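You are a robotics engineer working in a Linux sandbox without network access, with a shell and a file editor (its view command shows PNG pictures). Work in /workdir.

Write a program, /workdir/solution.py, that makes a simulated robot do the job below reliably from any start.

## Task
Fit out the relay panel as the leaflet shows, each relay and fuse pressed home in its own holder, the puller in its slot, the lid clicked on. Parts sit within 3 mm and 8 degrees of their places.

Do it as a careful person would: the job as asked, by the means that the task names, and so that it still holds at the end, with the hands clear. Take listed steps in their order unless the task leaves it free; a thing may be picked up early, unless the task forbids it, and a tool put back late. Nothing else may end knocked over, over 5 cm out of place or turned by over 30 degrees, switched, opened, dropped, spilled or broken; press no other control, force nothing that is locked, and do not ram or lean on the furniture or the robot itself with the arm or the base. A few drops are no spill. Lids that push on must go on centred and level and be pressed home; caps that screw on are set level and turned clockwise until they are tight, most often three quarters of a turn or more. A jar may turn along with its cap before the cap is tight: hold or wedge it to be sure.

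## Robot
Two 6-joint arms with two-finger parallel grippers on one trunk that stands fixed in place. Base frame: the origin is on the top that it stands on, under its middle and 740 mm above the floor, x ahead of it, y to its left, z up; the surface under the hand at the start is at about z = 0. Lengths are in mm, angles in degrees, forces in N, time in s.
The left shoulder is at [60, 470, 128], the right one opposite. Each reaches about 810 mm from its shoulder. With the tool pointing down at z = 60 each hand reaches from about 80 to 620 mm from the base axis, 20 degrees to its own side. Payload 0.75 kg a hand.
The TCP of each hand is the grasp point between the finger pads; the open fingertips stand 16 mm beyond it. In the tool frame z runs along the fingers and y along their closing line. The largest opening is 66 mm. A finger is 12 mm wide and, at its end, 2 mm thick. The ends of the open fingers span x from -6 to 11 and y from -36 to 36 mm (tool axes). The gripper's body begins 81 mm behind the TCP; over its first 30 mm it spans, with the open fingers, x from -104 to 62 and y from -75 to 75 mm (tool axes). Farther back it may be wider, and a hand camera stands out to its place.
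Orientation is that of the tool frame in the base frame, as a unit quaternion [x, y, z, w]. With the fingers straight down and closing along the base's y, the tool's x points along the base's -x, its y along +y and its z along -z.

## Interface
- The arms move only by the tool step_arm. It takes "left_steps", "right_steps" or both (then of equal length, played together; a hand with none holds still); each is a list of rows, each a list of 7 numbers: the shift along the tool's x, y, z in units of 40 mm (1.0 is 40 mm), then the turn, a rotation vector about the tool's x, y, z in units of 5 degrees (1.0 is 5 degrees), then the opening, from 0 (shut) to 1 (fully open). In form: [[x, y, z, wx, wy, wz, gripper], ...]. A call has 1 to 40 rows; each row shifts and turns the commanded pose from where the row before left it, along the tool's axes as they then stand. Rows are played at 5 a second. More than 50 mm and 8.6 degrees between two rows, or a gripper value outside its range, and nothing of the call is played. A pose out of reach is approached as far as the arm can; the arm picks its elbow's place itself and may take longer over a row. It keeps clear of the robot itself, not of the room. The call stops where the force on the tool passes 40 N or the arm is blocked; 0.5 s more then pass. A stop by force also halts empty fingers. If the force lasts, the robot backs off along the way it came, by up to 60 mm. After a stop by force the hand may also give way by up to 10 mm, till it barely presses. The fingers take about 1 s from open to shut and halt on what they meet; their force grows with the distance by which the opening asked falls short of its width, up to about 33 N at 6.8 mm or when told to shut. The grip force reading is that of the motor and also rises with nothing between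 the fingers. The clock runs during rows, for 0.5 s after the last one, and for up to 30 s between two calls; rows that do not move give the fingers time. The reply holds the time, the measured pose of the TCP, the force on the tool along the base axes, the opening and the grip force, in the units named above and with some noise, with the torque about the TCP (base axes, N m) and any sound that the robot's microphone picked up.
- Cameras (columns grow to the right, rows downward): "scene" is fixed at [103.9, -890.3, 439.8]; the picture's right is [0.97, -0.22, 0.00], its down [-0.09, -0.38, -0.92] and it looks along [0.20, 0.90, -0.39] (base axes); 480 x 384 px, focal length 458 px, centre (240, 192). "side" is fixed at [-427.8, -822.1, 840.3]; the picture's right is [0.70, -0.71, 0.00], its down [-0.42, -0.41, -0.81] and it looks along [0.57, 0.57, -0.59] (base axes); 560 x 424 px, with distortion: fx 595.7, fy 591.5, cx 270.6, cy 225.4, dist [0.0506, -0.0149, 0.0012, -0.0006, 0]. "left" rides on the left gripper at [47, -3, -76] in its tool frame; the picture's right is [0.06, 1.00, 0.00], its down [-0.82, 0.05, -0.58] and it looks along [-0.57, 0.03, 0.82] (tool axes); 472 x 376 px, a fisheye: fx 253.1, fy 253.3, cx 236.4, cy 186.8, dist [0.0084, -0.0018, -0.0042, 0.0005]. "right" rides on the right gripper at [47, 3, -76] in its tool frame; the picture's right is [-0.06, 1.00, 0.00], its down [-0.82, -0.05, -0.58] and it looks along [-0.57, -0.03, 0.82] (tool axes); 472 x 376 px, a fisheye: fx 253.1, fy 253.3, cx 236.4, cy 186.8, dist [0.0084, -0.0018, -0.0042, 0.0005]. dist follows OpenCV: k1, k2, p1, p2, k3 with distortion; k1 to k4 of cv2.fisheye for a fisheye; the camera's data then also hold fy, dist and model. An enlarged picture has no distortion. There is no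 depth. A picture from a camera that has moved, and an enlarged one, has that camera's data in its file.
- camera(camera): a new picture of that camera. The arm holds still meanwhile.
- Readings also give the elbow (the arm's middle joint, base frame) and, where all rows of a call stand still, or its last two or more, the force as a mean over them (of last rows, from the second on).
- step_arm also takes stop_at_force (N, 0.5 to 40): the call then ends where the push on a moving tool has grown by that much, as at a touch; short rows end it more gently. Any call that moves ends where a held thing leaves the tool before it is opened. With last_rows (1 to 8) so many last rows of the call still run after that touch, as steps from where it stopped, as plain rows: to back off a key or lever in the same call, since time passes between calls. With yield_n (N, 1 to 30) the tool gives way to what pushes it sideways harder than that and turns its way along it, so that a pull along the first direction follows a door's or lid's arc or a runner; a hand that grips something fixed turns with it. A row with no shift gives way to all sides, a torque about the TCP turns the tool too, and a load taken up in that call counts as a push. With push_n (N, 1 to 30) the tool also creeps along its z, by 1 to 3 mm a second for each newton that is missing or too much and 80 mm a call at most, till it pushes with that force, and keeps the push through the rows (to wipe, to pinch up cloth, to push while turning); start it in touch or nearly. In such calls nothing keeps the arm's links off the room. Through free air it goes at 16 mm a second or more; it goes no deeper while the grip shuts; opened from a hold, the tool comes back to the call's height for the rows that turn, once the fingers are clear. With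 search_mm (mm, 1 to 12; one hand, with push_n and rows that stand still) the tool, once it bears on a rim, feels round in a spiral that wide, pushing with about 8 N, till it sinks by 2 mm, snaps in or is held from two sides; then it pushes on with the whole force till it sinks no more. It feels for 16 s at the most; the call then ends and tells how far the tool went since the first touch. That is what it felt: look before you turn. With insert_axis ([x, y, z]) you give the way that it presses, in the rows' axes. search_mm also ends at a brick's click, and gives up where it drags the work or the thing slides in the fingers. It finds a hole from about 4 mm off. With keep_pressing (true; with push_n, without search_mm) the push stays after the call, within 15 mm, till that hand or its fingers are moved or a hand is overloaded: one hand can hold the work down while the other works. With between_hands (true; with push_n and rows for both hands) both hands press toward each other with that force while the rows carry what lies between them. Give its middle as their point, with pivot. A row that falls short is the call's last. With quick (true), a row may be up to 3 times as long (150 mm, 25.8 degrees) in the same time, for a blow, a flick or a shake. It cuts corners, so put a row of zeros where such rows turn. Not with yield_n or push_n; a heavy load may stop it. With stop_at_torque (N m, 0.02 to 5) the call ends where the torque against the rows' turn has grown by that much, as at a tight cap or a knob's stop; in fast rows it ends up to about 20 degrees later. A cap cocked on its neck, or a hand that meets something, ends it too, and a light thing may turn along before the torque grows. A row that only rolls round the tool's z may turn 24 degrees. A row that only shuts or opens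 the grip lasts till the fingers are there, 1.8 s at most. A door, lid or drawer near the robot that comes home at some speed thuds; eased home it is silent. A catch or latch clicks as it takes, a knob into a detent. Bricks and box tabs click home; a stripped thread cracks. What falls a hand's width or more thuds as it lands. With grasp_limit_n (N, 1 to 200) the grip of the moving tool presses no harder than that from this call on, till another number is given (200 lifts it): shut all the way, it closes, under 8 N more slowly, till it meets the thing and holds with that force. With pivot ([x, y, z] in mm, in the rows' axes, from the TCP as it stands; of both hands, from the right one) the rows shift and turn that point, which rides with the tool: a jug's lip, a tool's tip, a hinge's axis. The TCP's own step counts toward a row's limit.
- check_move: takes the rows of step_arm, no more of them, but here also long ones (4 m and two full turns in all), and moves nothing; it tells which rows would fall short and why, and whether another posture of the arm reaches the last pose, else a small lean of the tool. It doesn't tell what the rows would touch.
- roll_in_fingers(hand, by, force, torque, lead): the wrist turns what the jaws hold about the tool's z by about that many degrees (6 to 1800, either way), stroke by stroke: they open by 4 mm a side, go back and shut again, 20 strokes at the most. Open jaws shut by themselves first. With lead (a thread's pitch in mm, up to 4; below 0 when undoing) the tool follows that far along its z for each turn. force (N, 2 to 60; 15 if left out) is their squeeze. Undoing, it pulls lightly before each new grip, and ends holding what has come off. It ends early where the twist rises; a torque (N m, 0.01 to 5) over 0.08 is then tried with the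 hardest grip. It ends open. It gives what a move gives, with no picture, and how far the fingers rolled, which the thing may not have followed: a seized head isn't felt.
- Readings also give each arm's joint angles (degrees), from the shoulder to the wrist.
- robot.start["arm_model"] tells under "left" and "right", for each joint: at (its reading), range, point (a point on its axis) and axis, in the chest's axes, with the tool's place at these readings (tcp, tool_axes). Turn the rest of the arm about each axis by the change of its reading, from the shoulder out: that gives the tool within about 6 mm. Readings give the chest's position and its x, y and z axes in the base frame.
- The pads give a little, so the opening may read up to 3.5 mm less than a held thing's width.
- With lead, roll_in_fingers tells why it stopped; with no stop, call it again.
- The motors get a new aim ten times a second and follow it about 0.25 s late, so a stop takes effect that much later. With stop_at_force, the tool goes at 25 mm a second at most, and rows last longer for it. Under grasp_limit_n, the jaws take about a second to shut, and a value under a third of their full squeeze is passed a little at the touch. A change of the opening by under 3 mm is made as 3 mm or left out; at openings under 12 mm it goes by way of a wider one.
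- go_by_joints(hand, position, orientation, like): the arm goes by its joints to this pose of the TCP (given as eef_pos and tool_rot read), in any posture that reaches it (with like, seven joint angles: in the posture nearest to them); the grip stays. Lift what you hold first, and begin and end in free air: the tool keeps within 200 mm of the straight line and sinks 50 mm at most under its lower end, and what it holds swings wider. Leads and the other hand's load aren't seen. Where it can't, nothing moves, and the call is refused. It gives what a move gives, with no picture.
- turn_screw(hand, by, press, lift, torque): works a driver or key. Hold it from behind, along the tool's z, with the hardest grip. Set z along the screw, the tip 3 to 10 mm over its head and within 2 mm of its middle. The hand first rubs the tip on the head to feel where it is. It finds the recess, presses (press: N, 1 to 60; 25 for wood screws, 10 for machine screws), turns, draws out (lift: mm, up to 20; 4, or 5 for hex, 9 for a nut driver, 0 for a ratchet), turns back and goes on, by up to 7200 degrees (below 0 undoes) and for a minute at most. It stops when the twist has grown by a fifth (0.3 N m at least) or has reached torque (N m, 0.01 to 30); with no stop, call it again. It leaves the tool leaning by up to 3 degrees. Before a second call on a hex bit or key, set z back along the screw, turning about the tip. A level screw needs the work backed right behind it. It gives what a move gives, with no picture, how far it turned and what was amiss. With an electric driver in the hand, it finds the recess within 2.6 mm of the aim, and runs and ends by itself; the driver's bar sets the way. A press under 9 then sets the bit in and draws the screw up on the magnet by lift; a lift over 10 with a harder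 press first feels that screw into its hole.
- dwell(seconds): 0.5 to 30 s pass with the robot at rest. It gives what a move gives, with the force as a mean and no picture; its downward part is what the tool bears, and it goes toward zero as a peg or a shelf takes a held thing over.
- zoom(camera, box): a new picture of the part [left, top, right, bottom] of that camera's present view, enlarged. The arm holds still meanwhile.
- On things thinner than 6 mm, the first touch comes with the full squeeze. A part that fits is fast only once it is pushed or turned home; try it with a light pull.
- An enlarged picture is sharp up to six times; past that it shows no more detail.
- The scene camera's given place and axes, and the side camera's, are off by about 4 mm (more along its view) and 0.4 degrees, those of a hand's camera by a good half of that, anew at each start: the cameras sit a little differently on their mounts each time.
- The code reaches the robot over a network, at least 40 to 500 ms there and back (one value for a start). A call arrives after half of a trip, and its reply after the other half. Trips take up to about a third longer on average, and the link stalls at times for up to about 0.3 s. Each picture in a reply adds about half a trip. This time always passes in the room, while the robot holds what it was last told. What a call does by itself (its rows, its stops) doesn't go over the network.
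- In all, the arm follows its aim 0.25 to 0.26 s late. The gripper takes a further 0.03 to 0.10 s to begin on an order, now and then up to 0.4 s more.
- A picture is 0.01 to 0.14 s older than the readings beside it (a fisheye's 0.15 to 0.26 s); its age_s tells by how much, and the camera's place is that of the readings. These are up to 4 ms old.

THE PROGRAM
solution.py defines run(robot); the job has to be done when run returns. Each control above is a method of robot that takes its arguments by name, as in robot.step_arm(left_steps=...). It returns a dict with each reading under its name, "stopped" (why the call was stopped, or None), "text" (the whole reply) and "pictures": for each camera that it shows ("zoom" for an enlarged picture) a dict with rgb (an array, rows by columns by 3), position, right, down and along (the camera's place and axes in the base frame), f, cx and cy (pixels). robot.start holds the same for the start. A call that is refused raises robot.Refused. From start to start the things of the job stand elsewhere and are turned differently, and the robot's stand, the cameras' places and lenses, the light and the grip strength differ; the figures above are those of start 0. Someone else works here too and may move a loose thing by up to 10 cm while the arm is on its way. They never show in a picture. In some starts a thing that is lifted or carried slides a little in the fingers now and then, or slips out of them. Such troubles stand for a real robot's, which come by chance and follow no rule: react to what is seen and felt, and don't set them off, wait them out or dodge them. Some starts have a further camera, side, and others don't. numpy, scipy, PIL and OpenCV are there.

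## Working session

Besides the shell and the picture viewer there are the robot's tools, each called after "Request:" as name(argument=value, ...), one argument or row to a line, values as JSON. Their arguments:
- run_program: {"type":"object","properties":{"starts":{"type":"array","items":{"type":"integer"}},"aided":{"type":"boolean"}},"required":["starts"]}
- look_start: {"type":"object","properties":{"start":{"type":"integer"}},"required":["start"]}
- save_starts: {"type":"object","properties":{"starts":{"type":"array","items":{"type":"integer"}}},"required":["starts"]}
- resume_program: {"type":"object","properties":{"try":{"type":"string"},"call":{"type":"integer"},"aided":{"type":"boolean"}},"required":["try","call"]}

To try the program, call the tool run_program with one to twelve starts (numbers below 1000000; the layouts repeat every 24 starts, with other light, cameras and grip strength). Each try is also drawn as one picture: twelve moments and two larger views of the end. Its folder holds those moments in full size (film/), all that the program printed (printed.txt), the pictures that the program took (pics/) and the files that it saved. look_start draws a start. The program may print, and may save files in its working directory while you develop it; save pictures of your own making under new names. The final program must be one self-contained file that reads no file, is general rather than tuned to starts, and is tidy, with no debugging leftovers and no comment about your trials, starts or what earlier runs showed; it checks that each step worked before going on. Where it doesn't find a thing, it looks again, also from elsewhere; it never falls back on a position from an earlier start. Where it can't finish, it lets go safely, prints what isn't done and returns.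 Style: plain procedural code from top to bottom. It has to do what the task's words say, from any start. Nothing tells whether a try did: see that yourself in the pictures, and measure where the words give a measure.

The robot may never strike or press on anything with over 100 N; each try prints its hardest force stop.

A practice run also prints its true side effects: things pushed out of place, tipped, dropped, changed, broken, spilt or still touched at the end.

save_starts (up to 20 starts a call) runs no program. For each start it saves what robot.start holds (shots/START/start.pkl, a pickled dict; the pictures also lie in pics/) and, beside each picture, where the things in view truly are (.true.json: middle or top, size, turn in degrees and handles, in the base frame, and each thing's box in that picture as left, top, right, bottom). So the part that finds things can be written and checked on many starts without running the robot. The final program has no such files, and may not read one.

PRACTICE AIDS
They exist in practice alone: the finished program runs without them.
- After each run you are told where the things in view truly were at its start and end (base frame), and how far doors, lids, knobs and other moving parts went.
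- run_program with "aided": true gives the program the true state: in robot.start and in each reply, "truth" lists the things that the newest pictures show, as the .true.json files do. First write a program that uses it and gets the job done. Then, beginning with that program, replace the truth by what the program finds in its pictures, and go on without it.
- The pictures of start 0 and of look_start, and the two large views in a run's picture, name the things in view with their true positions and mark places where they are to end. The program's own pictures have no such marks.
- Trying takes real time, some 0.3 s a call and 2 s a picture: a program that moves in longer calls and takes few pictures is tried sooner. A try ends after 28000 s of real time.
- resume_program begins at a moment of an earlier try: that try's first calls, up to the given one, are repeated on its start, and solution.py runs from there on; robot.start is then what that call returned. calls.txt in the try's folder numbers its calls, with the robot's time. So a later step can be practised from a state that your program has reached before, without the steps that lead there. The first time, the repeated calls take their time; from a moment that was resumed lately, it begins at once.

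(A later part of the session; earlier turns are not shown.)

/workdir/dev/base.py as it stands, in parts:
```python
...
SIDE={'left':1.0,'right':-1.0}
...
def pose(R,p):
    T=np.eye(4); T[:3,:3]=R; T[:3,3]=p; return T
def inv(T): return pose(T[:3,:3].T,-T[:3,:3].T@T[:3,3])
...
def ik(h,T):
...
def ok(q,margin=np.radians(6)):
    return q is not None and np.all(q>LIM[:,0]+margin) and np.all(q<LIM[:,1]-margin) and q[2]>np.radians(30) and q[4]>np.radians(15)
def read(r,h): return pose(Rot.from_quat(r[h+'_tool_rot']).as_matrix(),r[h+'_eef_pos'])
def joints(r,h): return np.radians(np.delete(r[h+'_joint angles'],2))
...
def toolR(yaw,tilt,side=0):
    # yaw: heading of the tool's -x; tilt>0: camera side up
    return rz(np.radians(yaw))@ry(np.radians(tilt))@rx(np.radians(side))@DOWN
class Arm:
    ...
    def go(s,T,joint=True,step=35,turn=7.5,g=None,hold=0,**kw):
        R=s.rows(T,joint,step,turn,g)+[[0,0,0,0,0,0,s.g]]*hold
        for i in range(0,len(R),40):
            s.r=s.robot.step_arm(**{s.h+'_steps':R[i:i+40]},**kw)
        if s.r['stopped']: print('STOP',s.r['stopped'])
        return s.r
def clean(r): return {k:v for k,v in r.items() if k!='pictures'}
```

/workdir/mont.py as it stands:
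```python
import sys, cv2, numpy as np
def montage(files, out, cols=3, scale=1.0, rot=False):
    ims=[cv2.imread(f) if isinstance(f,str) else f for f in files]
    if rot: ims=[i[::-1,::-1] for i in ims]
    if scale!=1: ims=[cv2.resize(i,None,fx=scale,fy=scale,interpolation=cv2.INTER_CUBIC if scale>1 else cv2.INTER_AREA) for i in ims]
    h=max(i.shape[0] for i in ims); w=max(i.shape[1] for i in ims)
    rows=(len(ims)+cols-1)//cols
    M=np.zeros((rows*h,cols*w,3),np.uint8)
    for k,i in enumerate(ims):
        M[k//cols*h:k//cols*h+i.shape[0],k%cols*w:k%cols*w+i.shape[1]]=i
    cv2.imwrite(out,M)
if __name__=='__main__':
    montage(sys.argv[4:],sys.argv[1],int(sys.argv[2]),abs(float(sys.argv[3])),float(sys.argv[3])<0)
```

```bash
cd /workdir; ls -la runs/005* runs/006*
```

```text
runs/005_start0:
total 22204
drwxr-xr-x 4 agent agent     4096 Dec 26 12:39 .
drwxr-xr-x 7 agent agent     4096 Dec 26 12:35 ..
-rw-r--r-- 1 agent agent     1492 Jan  1  1970 calls.txt
drwxr-xr-x 2 agent agent     4096 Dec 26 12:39 film
-rw-r--r-- 1 agent agent  1299069 Jan  1  1970 film.png
-rw-r--r-- 1 agent agent 21403327 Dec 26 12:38 log.pkl
drwxr-xr-x 2 agent agent     4096 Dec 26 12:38 pics
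-rw-r--r-- 1 agent agent        0 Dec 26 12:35 printed.txt
-rw-r--r-- 1 agent agent     4308 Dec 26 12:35 solution.py

runs/005_start8:
total 22224
drwxr-xr-x 4 agent agent     4096 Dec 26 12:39 .
drwxr-xr-x 7 agent agent     4096 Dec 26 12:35 ..
-rw-r--r-- 1 agent agent     1496 Jan  1  1970 calls.txt
drwxr-xr-x 2 agent agent     4096 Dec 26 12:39 film
-rw-r--r-- 1 agent agent  1320554 Jan  1  1970 film.png
-rw-r--r-- 1 agent agent 21403340 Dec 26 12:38 log.pkl
drwxr-xr-x 2 agent agent     4096 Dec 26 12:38 pics
-rw-r--r-- 1 agent agent        0 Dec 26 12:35 printed.txt
-rw-r--r-- 1 agent agent     4308 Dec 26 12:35 solution.pyls: cannot access 'runs/006*': No such file or directory
```

```bash
cd /workdir; d=runs/005_start0; python3 mont.py pics/m.png 4 1 $(ls $d/pics/*right.png | sed -n '2~2p' | head -12)
```

```text
(no output)
```

View /workdir/pics/m.png

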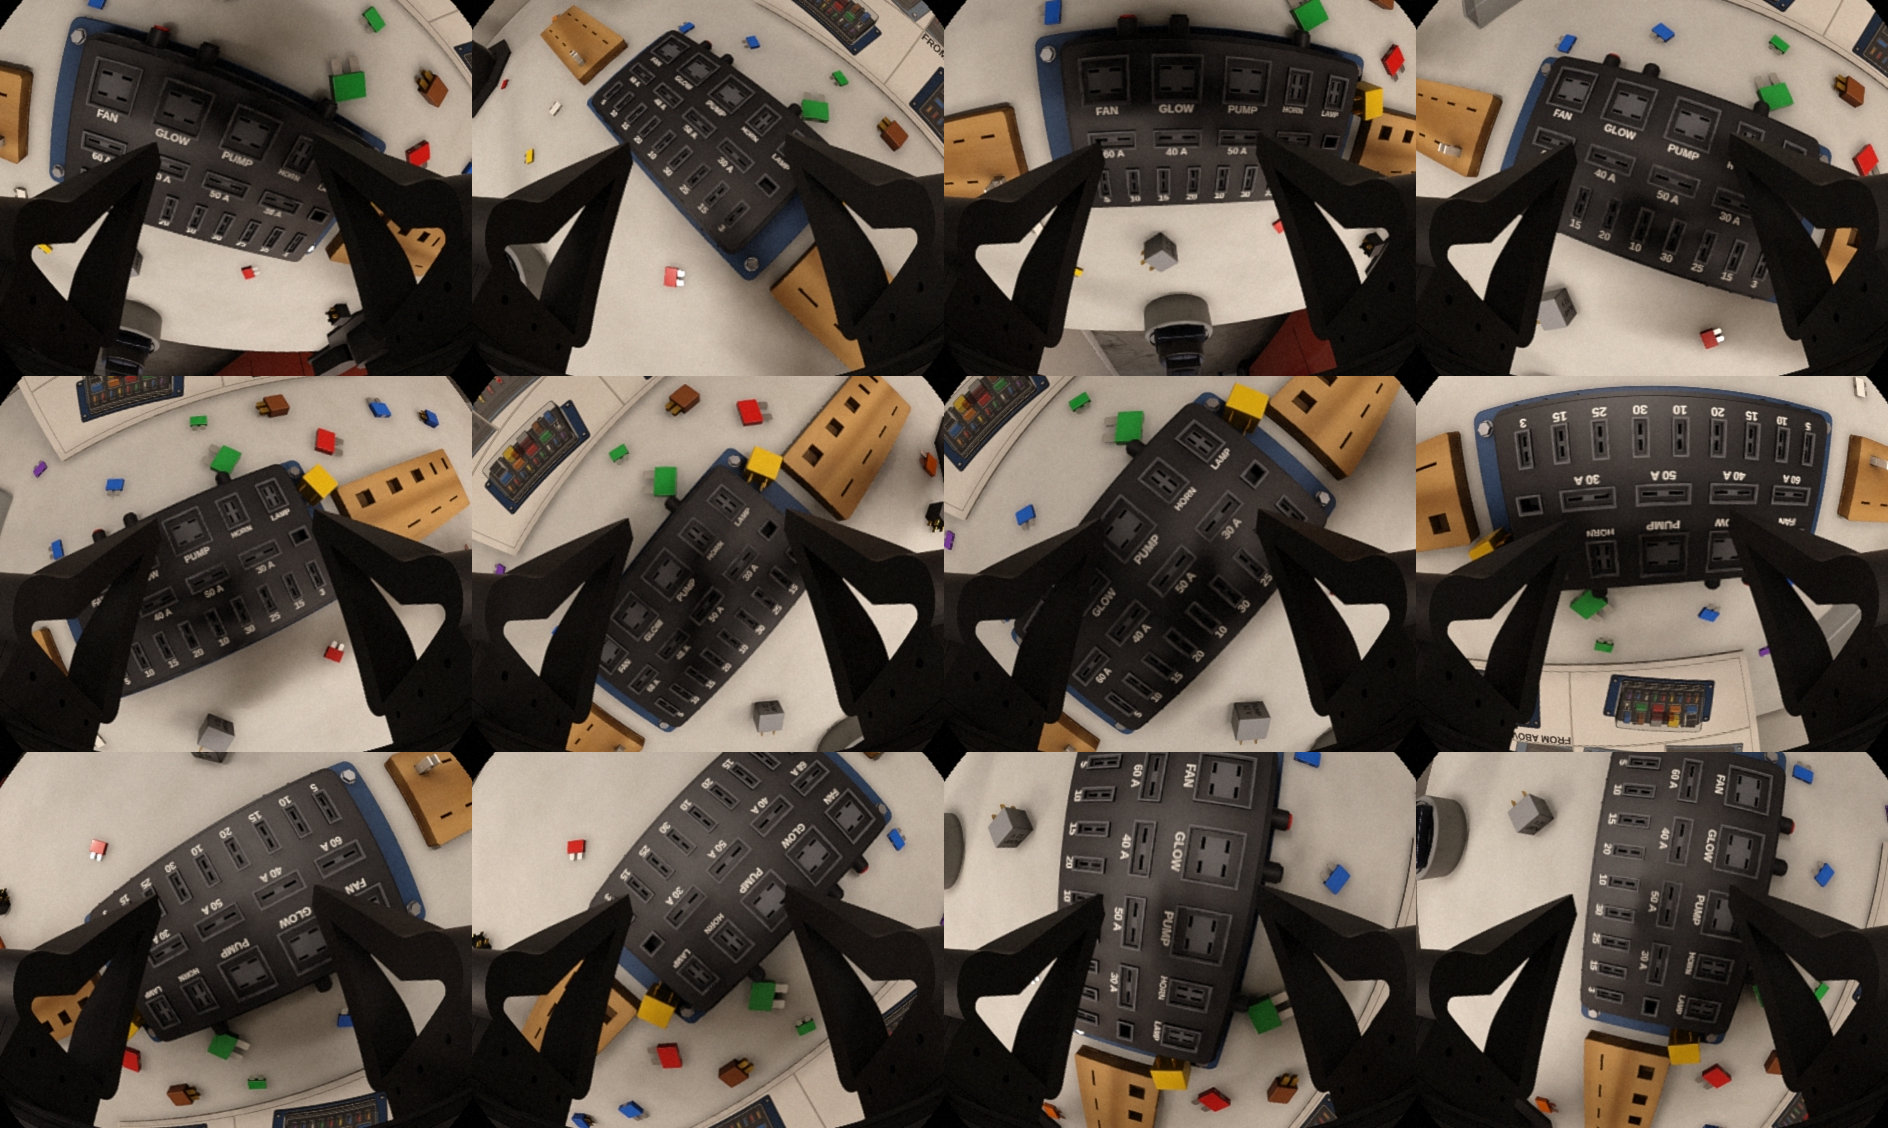

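```bash
cd /workdir; cat > dev/cam.py <<'EOF'
from base import *
def camT(p):
    R=np.stack([p['right'],p['down'],p['along']],1); u,_,v=np.linalg.svd(R)
    return pose(u@v,p['position'])
def project(p,X):
    X=np.asarray(X,float)
    if p.get('model')=='fisheye':
        r=np.hypot(X[...,0],X[...,1])+1e-9; t=np.arctan2(r,X[...,2]); k=p['dist']; t2=t*t
        s=t*(1+t2*(k[0]+t2*(k[1]+t2*(k[2]+t2*k[3]))))/r
        x,y=X[...,0]*s,X[...,1]*s
    else:
        z=np.maximum(X[...,2],1e-3); x,y=X[...,0]/z,X[...,1]/z
        if 'dist' in p:
            k=p['dist']; r2=x*x+y*y; s=1+r2*(k[0]+r2*(k[1]+r2*k[4]))
            x,y=x*s+2*k[2]*x*y+k[3]*(r2+2*x*x),y*s+k[2]*(r2+2*y*y)+2*k[3]*x*y
    return np.stack([p['cx']-0.5+p['f']*x,p['cy']-0.5+p.get('fy',p['f'])*y],-1)
def xf(T,X): return np.asarray(X)@T[:3,:3].T+T[:3,3]
def warp(p,C,G,img=None):
    uv=project(p,xf(inv(C),G)).astype(np.float32)
    return cv2.remap(p['rgb'] if img is None else img,uv[...,0],uv[...,1],cv2.INTER_LINEAR)
def grid(x0,x1,y0,y1,res,z):
    # rows run along -x, columns along -y (as seen from the front)
    xs=np.arange(x1,x0,-res); ys=np.arange(y1,y0,-res)
    X,Y=np.meshgrid(xs,ys,indexing='ij'); return np.stack([X,Y,np.full_like(X,z)],-1).astype(float)
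def se3(v): return pose(Rot.from_rotvec(v[3:]).as_matrix(),v[:3])
def show(fn,rgb): cv2.imwrite('/workdir/pics/'+fn,rgb[...,::-1] if rgb.ndim==3 else rgb)
EOF
cd dev; python3 - <<'EOF'
from cam import *
import sys; sys.path.insert(0,'..')
from mont import montage
L=pickle.load(open('../runs/005_start0/log.pkl','rb'))
G=grid(200,390,-200,110,0.7,30)
ims=[]
for i,l in enumerate(L):
    if i%3==0 or i>36:
        im=warp(l['pic'],camT(l['pic']),G)[...,::-1].copy(); cv2.putText(im,str(i),(5,25),0,0.8,(0,0,255),2); ims.append(im)
montage(ims,'../pics/m.png',4)
for h in SIDE:
    M=np.stack([l['pic']['rgb'] for l in L if l['h']==h]).max(0)
    show(h+'_max.png',M)
l=L[0]; print(inv(read(l['r'],'right'))@camT(l['pic']))
l=L[10]; print(inv(read(l['r'],'right'))@camT(l['pic']))
l=L[-1]; print(inv(read(l['r'],'left'))@camT(l['pic']))
EOF
```

```text
[[-5.95971585e-02 -8.17481245e-01 -5.72863503e-01  4.72705885e+01]
 [ 9.98221907e-01 -4.94368620e-02 -3.33019674e-02  1.73219389e+00]
 [-1.09684016e-03 -5.73829601e-01  8.18973984e-01 -7.63245109e+01]
 [ 0.00000000e+00  0.00000000e+00  0.00000000e+00  1.00000000e+00]]
[[-5.95609649e-02 -8.17193424e-01 -5.73277768e-01  4.66915327e+01]
 [ 9.98223188e-01 -4.77696426e-02 -3.56164143e-02  2.45275358e+00]
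 [ 1.72022548e-03 -5.74380509e-01  8.18586631e-01 -7.64882656e+01]
 [ 0.00000000e+00  0.00000000e+00  0.00000000e+00  1.00000000e+00]]
[[ 5.94423311e-02 -8.16831671e-01 -5.73805394e-01  4.70889247e+01]
 [ 9.98231372e-01  4.91345409e-02  3.34652667e-02 -3.61468913e+00]
 [ 8.58174860e-04 -5.74779799e-01  8.18307672e-01 -7.59909021e+01]
 [ 0.00000000e+00  0.00000000e+00  0.00000000e+00  1.00000000e+00]]
```

View /workdir/pics/m.png

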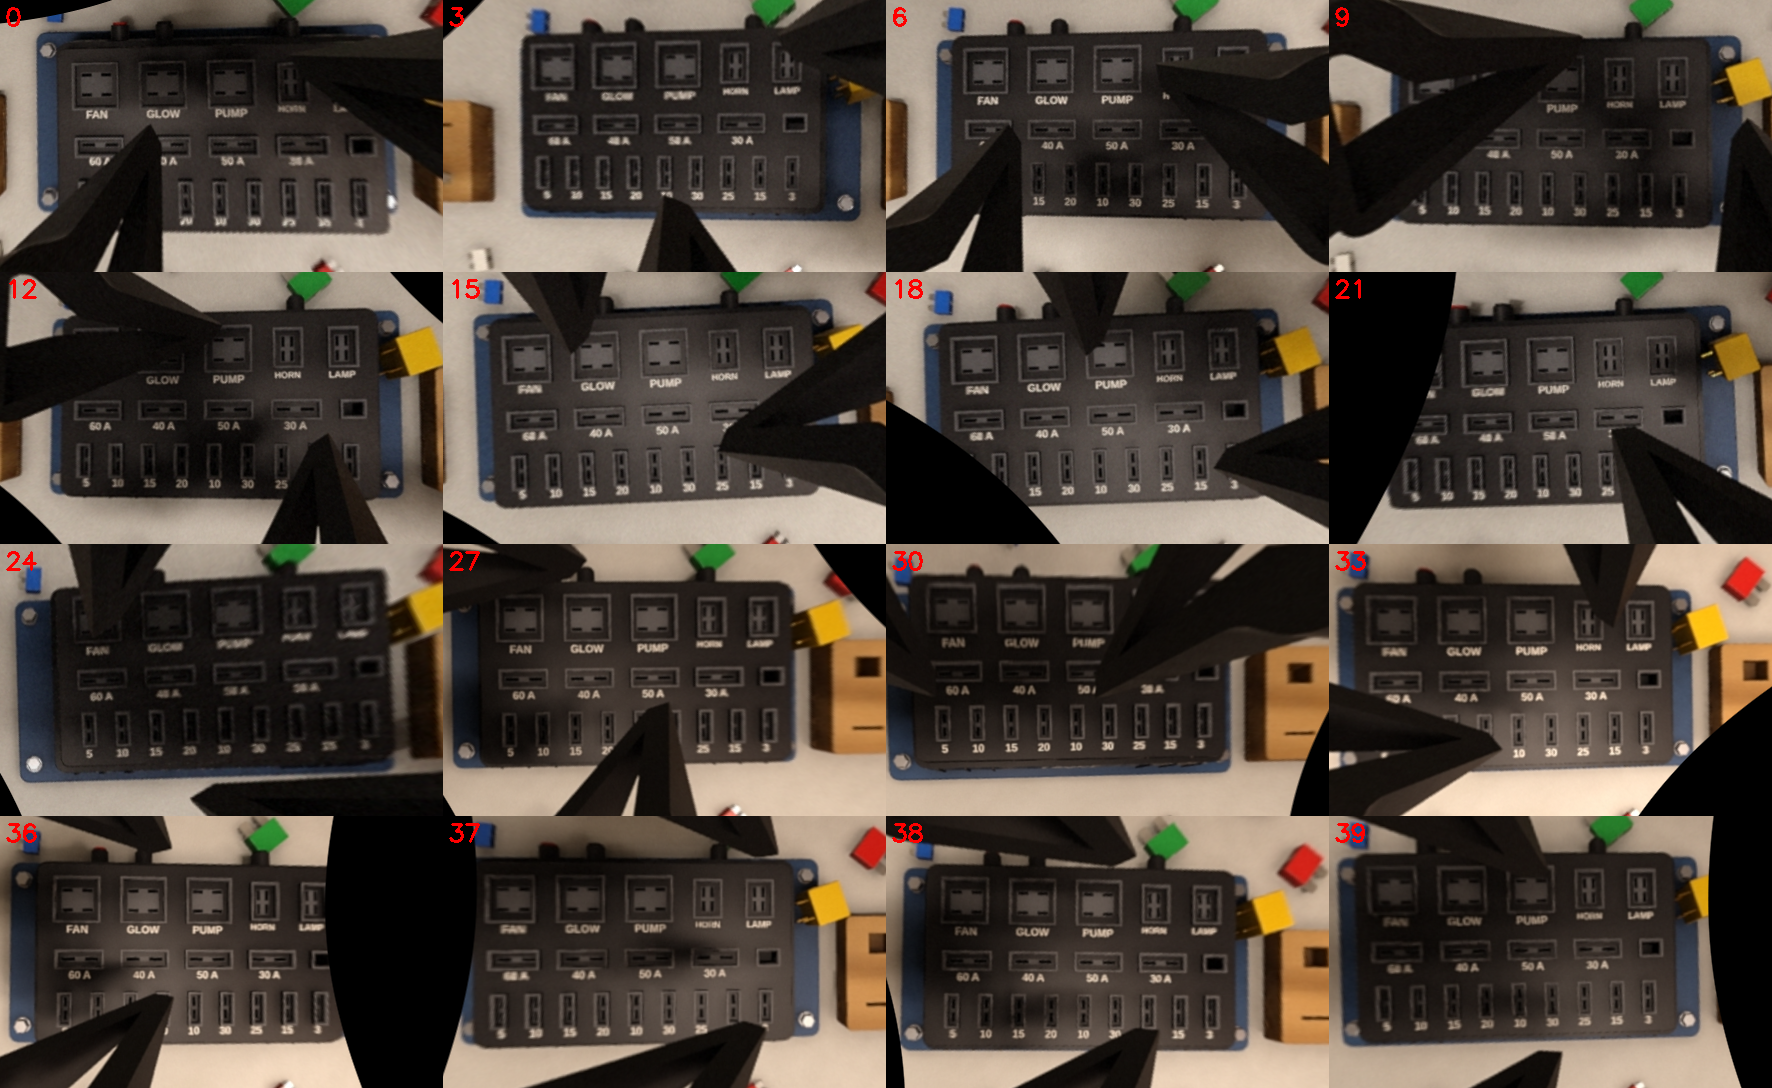

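```bash
cd /workdir; cat > dev/e2.py <<'EOF'
def run(robot):
    log=[]
    A={h:Arm(robot,h) for h in SIDE}
    park={h:pose(toolR(0,0),[300,330*SIDE[h],230]) for h in SIDE}
    def zoom(h,name,u,v,s,cam=None):
        c=robot.zoom(camera=cam or h,box=[int(u-s/2),int(v-s/2),int(u+s/2),int(v+s/2)])
        log.append(dict(h=h,name=name,cmd=A[h].cmd,r=clean(A[h].r),pic=c['pictures']['zoom']))
    def full(h,name):
        c=robot.camera(camera=h)
        log.append(dict(h=h,name=name,cmd=A[h].cmd,r=clean(A[h].r),pic=c['pictures'][h]))
    def aim(h,tgt,yaw,tilt,d):
        R=toolR(yaw,tilt); ax=R@np.array([-0.45,0,0.89])
        T=pose(R,np.array(tgt)-ax*d-R@np.array([47,0,-76]))
        if not ok(ik(h,T)): print('bad',tgt,yaw,tilt); return False
        A[h].go(T,hold=4); return True
    A['left'].go(park['left'])
    h='right'
    for y in (25,-45,-115):
        for x in (265,325):
            if aim(h,[x,y,30],90,27,165): full(h,'panel'); zoom(h,'panel',236,150,150)
    aim(h,[300,-100,30],90,-15,150); zoom(h,'obl',236,150,90); zoom(h,'obl',236,80,90)
    aim(h,[290,-60,30],0,-15,150); zoom(h,'obl',236,150,90); zoom(h,'obl',236,80,90)
    for name,p in (('black',[113,-308,14]),('brown',[443,-183,8]),('maxi',[375,-227,4]),('grey',[150,24,14]),('sred',[172,-122,3]),('blue',[378,-448,8])):
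        for yaw,tilt in ((60,27),(0,0),(110,0)):
            if name=='black' and yaw==110: continue
            if aim(h,p,yaw,tilt,165): zoom(h,name,236,150,130)
        A[h].go(pose(A[h].cmd[:3,:3],A[h].cmd[:3,3]+[0,0,50]))
    A[h].go(park[h])
    h='left'
    for name,p in (('puller',[253,169,22]),('white',[182,158,3]),('lid',[480,210,30])):
        for yaw,tilt in ((-60,27),(0,0),(-110,0)):
            if aim(h,p,yaw,tilt,165 if name!='lid' else 300): zoom(h,name,236,150,130 if name!='lid' else 220)
    A[h].go(park[h])
    A['right'].go(pose(toolR(90,-45),[300,-150,220]))
    for yaw in (0,90,-90):
        for g in (1,0):
            A['left'].go(pose(toolR(yaw,0),[300,100,200]),g=g,hold=6)
            zoom('right','grip',236,190,200)
            if yaw==0: zoom('left','own',236,150,200 if g else 80)
    pickle.dump(log,open('log.pkl','wb'))
EOF
cat dev/base.py dev/e2.py > solution.py
```

```text
(no output)
```

Request:
run_program(
  starts=[0],
)

```text
start 0: the program ran to its end; ended at 137 s after 87 calls; force stops 0; side effects: none; picture: runs/006_start0/film.png
truly, at the start (base frame, mm): fuse puller middle [253.0, 169.0, 22.0], turned -90.0 degrees; black relay middle [113.0, -308.0, 14.0], turned 94.0 degrees; yellow relay middle [329.0, -166.0, 20.0], turned -77.0 degrees; grey relay middle [150.0, 24.0, 14.0], turned 129.0 degrees; small brown relay middle [443.0, -183.0, 8.0], turned -4.0 degrees; small blue relay middle [378.0, -448.0, 8.0], turned -29.0 degrees; large blue fuse middle [412.0, -346.0, 4.0], turned -99.0 degrees; large orange fuse middle [163.0, -374.0, 4.0], turned -78.0 degrees; large red fuse middle [375.0, -227.0, 4.0], turned 143.0 degrees; large green fuse middle [399.0, -100.0, 4.0], turned -52.0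 degrees; small orange fuse middle [279.0, 383.0, 3.0], turned -108.0 degrees; small red fuse middle [122.0, 339.0, 3.0], turned -132.0 degrees; small blue fuse middle [420.0, 13.0, 3.0], turned 62.0 degrees; small yellow fuse middle [107.0, 131.0, 3.0], turned 59.0 degrees; small red fuse middle [172.0, -122.0, 3.0], turned -139.0 degrees; small green fuse middle [454.0, -97.0, 3.0], turned 70.0 degrees
truly, at the end (base frame, mm): fuse puller middle [253.0, 169.0, 22.0], turned -90.0 degrees; black relay middle [113.0, -308.0, 14.0], turned 94.0 degrees; yellow relay middle [329.0, -166.0, 20.0], turned -77.0 degrees; grey relay middle [150.0, 24.0, 14.0], turned 129.0 degrees; small brown relay middle [443.0, -183.0, 8.0], turned -4.0 degrees; small blue relay middle [378.0, -448.0, 8.0], turned -29.0 degrees; large blue fuse middle [412.0, -346.0, 4.0], turned -99.0 degrees; large orange fuse middle [163.0, -374.0, 4.0], turned -78.0 degrees; large red fuse middle [375.0, -227.0, 4.0], turned 143.0 degrees; large green fuse middle [399.0, -100.0, 4.0], turned -52.0 degrees; small orange fuse middle [279.0, 383.0, 3.0], turned -108.0 degrees; small red fuse middle [122.0, 339.0, 3.0], turned -132.0 degrees; small blue fuse middle [420.0, 13.0, 3.0], turned 62.0 degrees; small yellow fuse middle [107.0, 131.0, 3.0], turned 59.0 degrees; small red fuse middle [172.0, -122.0, 3.0], turned -139.0 degrees; small green fuse middle [454.0, -97.0, 3.0], turned 70.0 degrees
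bad [265, 25, 30] 90 27
bad [325, 25, 30] 90 27
bad [325, -45, 30] 90 27
bad [150, 24, 14] 60 27
bad [480, 210, 30] -60 27
```

```bash
cd /workdir/dev; cat ../runs/006*/printed.txt; python3 - <<'EOF'
from cam import *
import sys; sys.path.insert(0,'..')
from mont import montage
L=pickle.load(open('../runs/006_start0/log.pkl','rb'))
print([(i,l['name']) for i,l in enumerate(L)])
f=lambda names:[l['pic']['rgb'][...,::-1] for l in L if l['name'] in names and 'model' not in l['pic']]
g=lambda im:(255*(im/255.)**0.6).astype(np.uint8)
montage([g(i) for i in f(['panel'])[:4]+f(['obl'])],'../pics/m.png',4)
montage([g(i) for i in f(['black','brown','maxi','grey','sred','blue'])],'../pics/m2.png',5,0.8)
montage([g(i) for i in f(['puller','white','lid','grip','own'])],'../pics/m3.png',5,0.8)
EOF
```

```text
bad [265, 25, 30] 90 27
bad [325, 25, 30] 90 27
bad [325, -45, 30] 90 27
bad [150, 24, 14] 60 27
bad [480, 210, 30] -60 27
[(0, 'panel'), (1, 'panel'), (2, 'panel'), (3, 'panel'), (4, 'panel'), (5, 'panel'), (6, 'obl'), (7, 'obl'), (8, 'obl'), (9, 'obl'), (10, 'black'), (11, 'black'), (12, 'brown'), (13, 'brown'), (14, 'brown'), (15, 'maxi'), (16, 'maxi'), (17, 'maxi'), (18, 'grey'), (19, 'grey'), (20, 'sred'), (21, 'sred'), (22, 'sred'), (23, 'blue'), (24, 'blue'), (25, 'blue'), (26, 'puller'), (27, 'puller'), (28, 'puller'), (29, 'white'), (30, 'white'), (31, 'white'), (32, 'lid'), (33, 'lid'), (34, 'grip'), (35, 'own'), (36, 'grip'), (37, 'own'), (38, 'grip'), (39, 'grip'), (40, 'grip'), (41, 'grip')]
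```

View /workdir/pics/m.png

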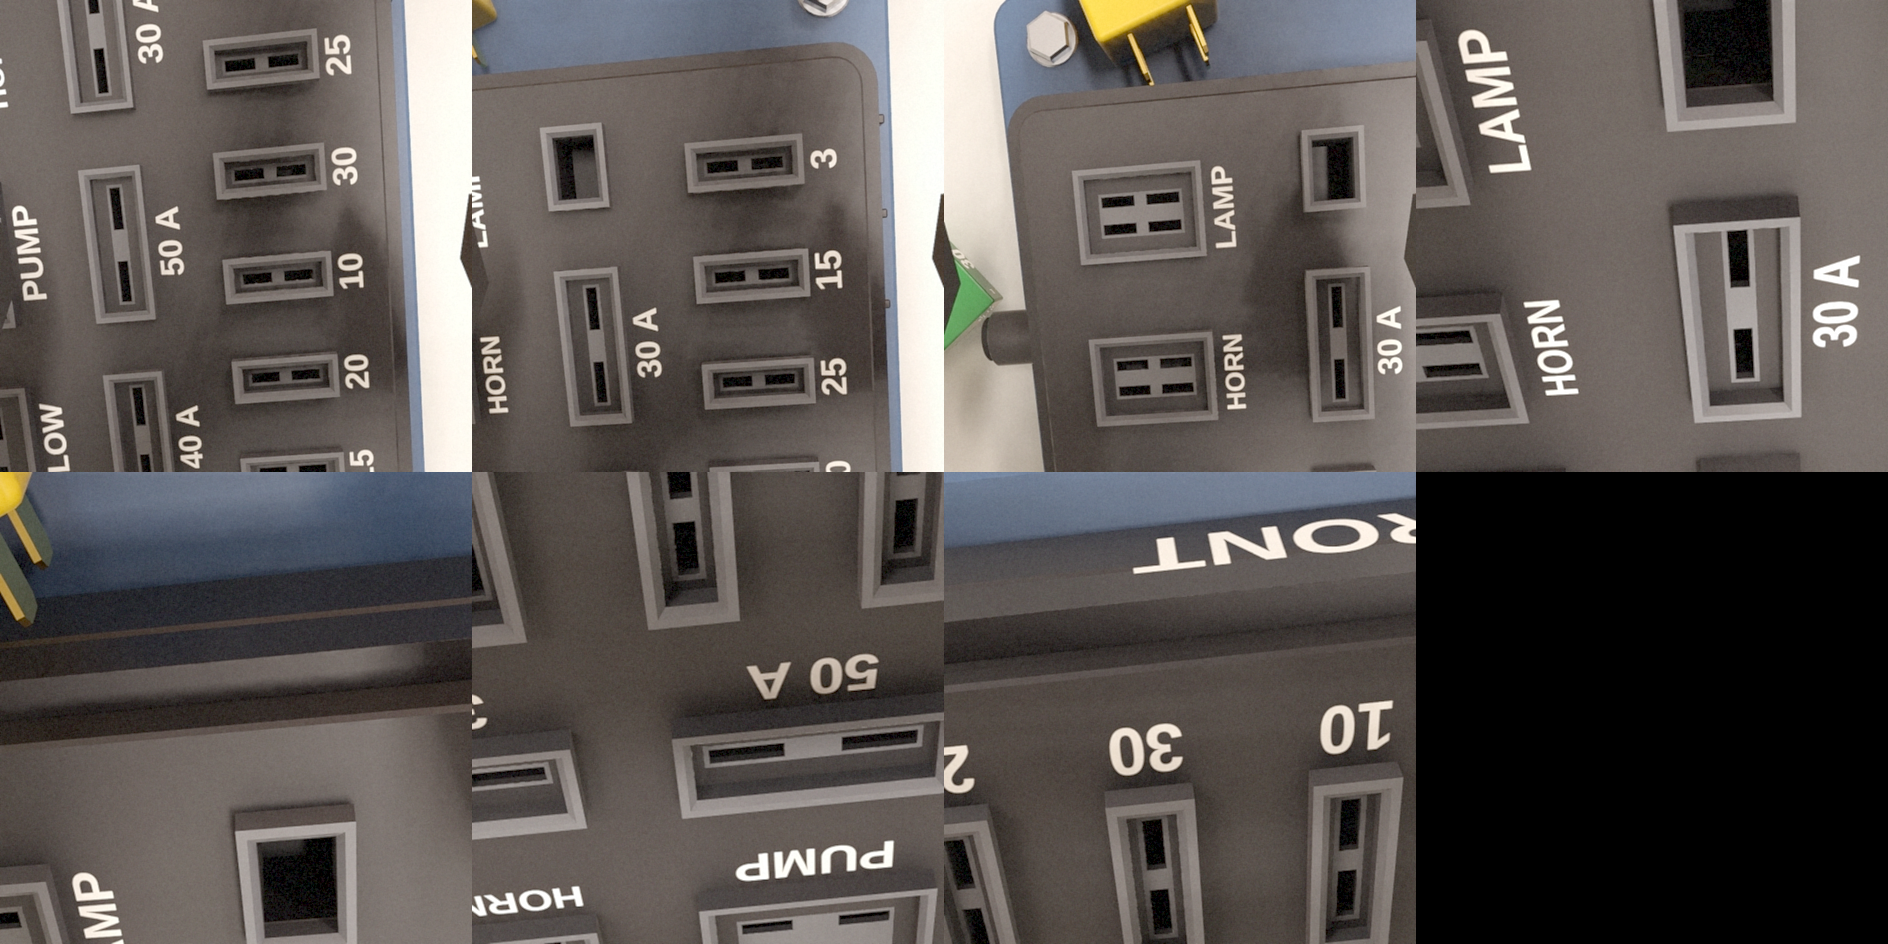

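View /workdir/pics/m2.png

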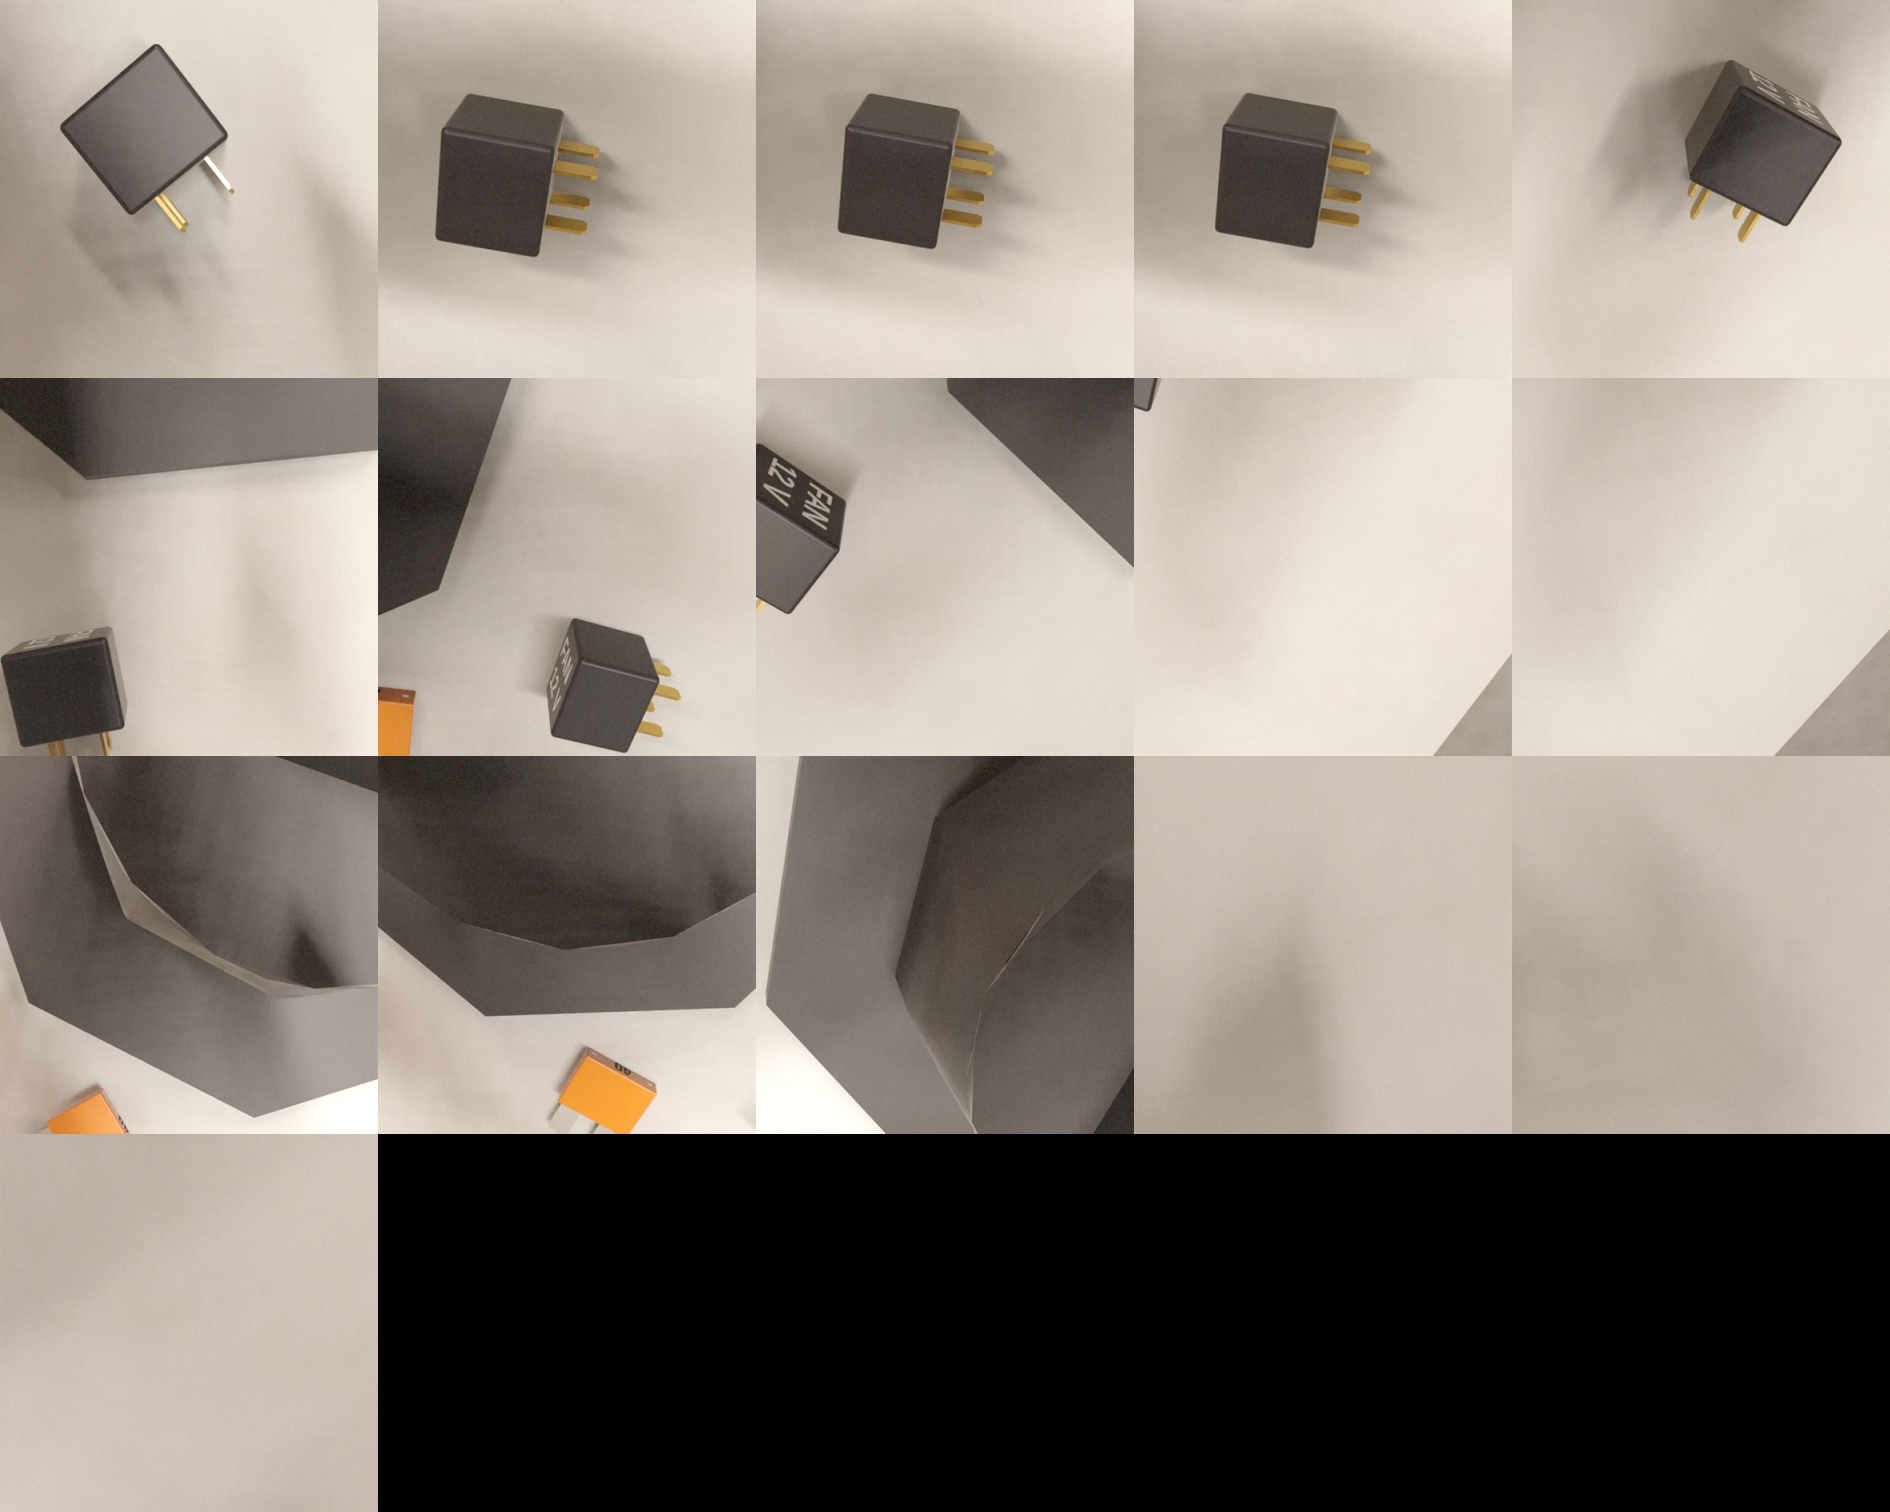

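View /workdir/pics/m3.png

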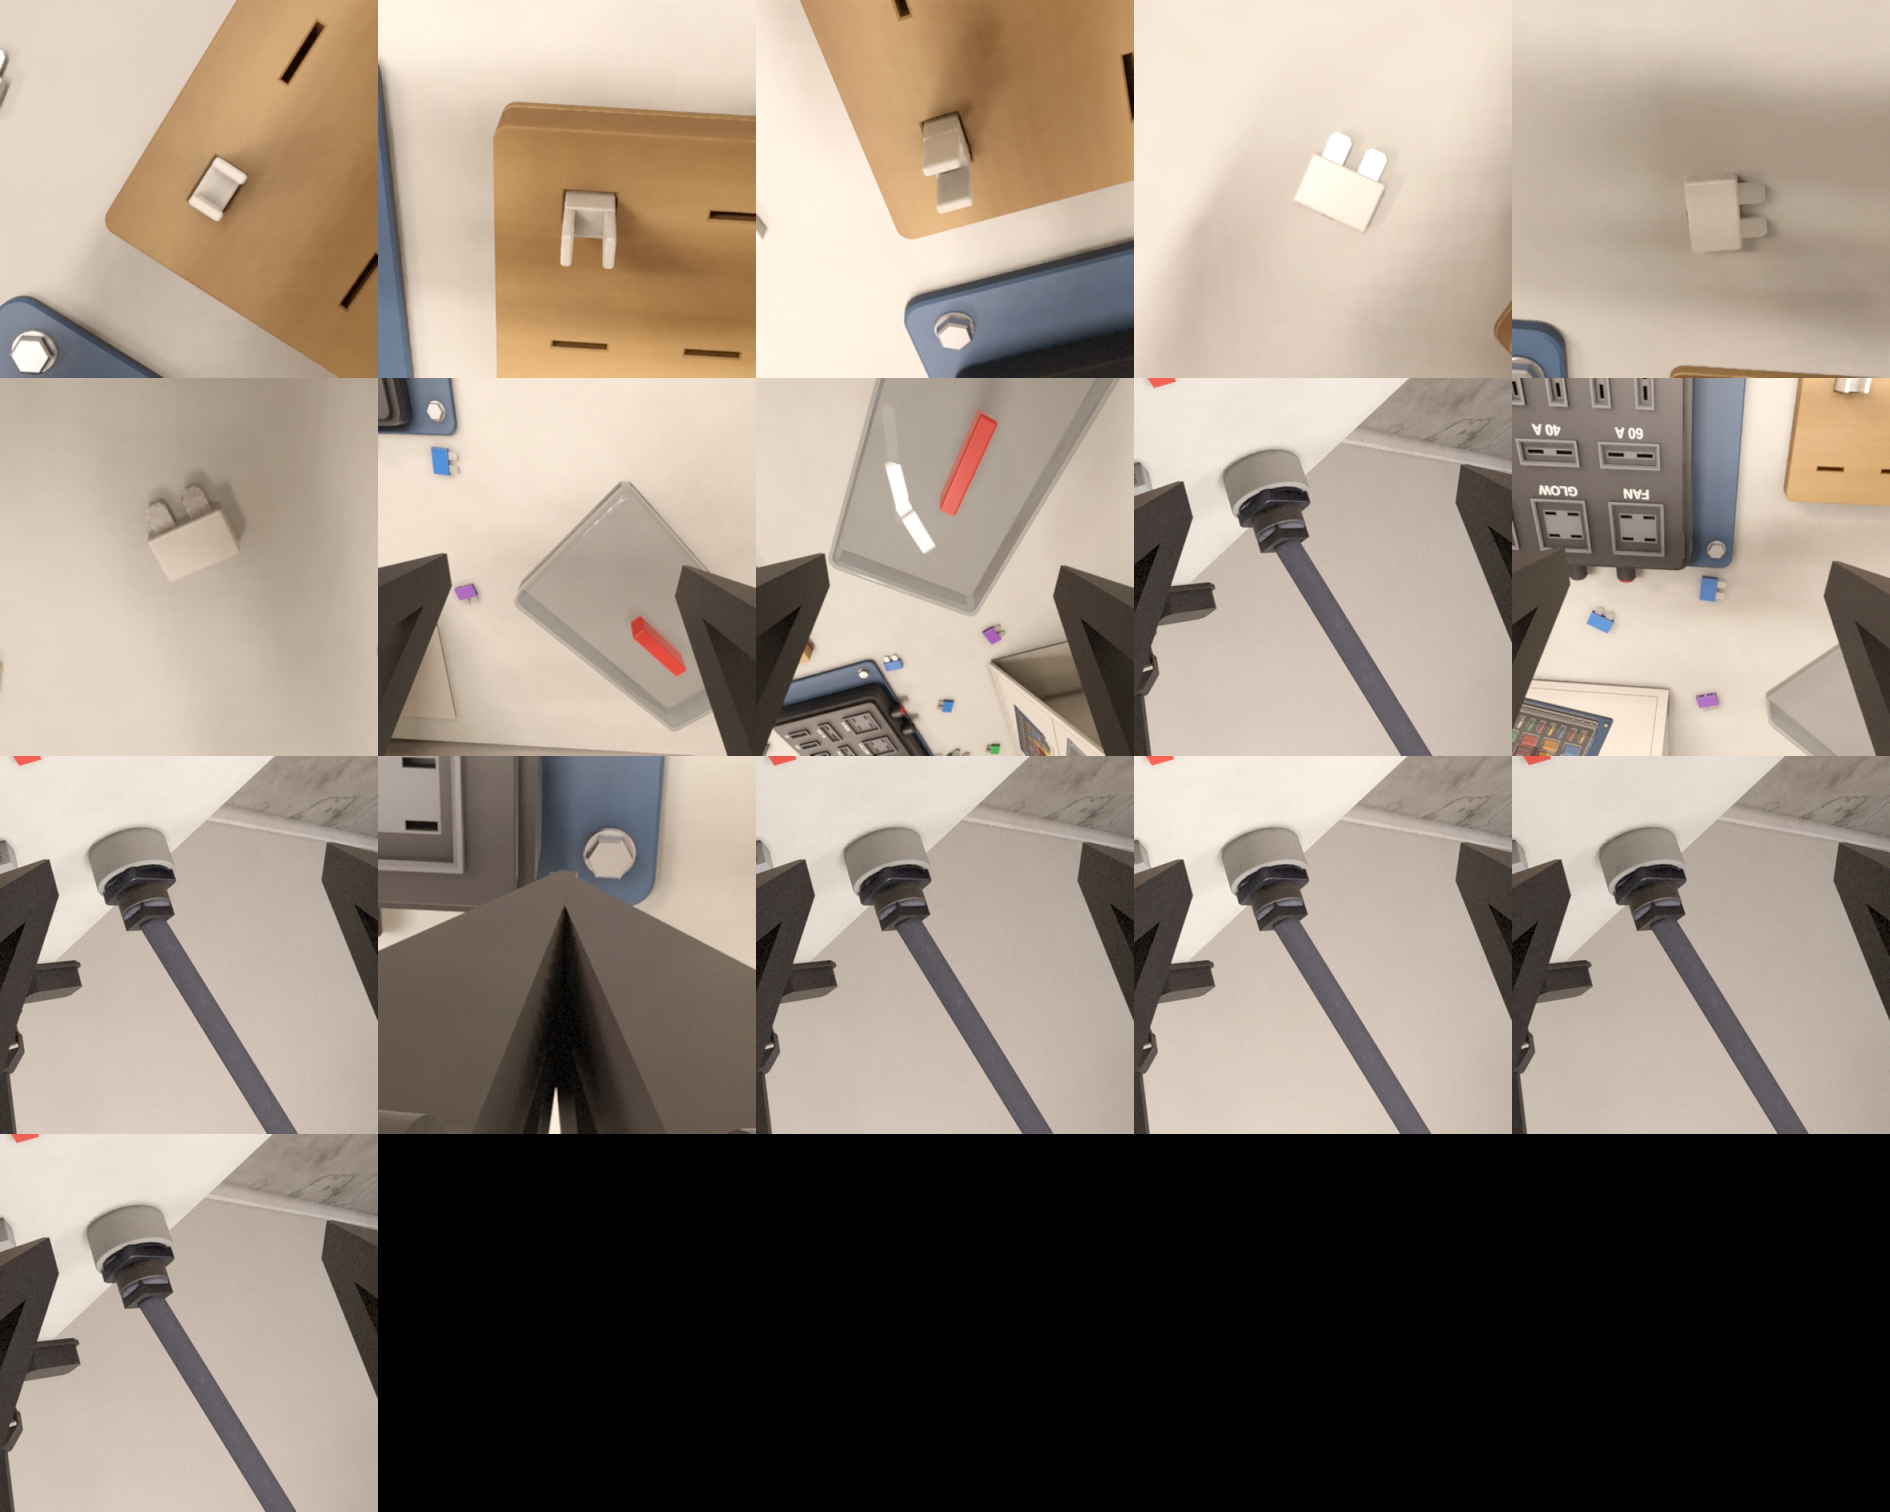

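```bash
cd /workdir/dev; python3 - <<'EOF'
from cam import *
np.set_printoptions(precision=1,suppress=True,linewidth=200)
L=pickle.load(open('../runs/006_start0/log.pkl','rb'))
for i in range(9,17):
    l=L[i]; h=l['h']; print(i,l['name'],l['cmd'][:3,3],np.degrees(ik(h,l['cmd'])),l['r'][h+'_eef_pos'],np.degrees(joints(l['r'],h)),l['r']['stopped'],[ (k,v) for k,v in l['r'].items() if k not in L[0]['r']])
print([x for x in L[12]['r']['text'].split('\n') if not x.startswith(('left_','right_','chest'))])
print([x for x in L[13]['r']['text'].split('\n') if not x.startswith(('left_','right_','chest'))])
EOF
sed -n 20,34p ../runs/006_start0/calls.txt | tr '\n' ';'
```

```text
9 obl [255.3 -60.   80.2] [ 70.7  19.8  93.1 -15.9  63.   77.5] [256.6, -62.4, 82.2] [ 70.5  19.4  93.3 -16.1  63.   77.2] None []
10 black [ 116.9 -301.2   89.5] [ 67.5  -8.  131.6   3.4  83.2   6.3] [119.5, -296.3, 87.8] [ 67.8  -7.2 130.9   3.   82.5   6.7] None []
11 black [  85.8 -308.    84.8] [ 81.  -31.6 147.4   0.   64.3  81. ] [97.8, -304.1, 87.0] [ 76.5 -24.2 142.3   0.6  69.5  58.2] None [('right hand out of reach, approached as far as the arm can', "row 8 (row 8: the arm would meet the robot's body; short by 4.0 mm and 7.0 degrees)")]
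12 brown [ 446.9 -176.2   83.5] [ 40.7  50.9  40.8  -9.4 113.7 -21.1] [96.7, -307.6, 95.3] [ 76.6 -25.3 141.3   0.6  72.2  58.4] None [('right hand out of reach, approached as far as the arm can', "row 1 (row 1: the arm would meet the robot's body; short by 33.0 mm and 5.0 degrees)")]
13 brown [ 415.8 -183.    78.8] [38.9 23.5 86.1  0.  70.4 38.9] [96.7, -307.4, 95.5] [ 76.6 -25.3 141.3   0.6  72.2  58.4] None [('right hand out of reach, approached as far as the arm can', "row 1 (row 1: the arm would meet the robot's body; short by 2.0 mm and 6.0 degrees)")]
14 brown [ 452.3 -208.6   78.8] [ 33.7  26.1  81.8   0.   72.1 -76.3] [139.3, -318.8, 96.4] [ 63.8 -25.2 141.   -1.3  71.6 -63.5] None []
15 maxi [ 378.9 -220.2   79.5] [ 42.   31.1  77.6  -8.1  97.  -17.1] [89.3, -340.8, 112.2] [ 76.6 -18.7 136.9   0.4  89.4 -13.2] None [('right hand out of reach, approached as far as the arm can', "row 7 (row 7: the arm would meet the robot's body; short by 8.0 mm and 6.0 degrees)")]
16 maxi [ 347.8 -227.    74.8] [ 40.2   9.9 107.6   0.   62.5  40.2] [64.3, -362.2, 110.0] [ 76.4 -47.6 150.2   6.2  79.1  47.1] None []
['clock: 25.7', "right hand out of reach, approached as far as the arm can: row 1 (row 1: the arm would meet the robot's body; short by 33.0 mm and 5.0 degrees)", "right joints allow a turn about the tool's z of: [110.0, 0.0]"]
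['clock: 26.6', "right hand out of reach, approached as far as the arm can: row 1 (row 1: the arm would meet the robot's body; short by 2.0 mm and 6.0 degrees)", "right joints allow a turn about the tool's z of: [110.0, 0.0]"]
20 24.0 s zoom;21 24.9 s step_arm;22 25.7 s step_arm;23 25.8 s zoom;24 26.6 s step_arm;25 26.7 s zoom;26 31.2 s step_arm;27 31.2 s zoom;28 32.3 s step_arm;29 34.4 s step_arm;30 34.5 s zoom;31 38.0 s step_arm;32 38.0 s zoom;33 42.5 s step_arm;34 42.6 s zoom;
```

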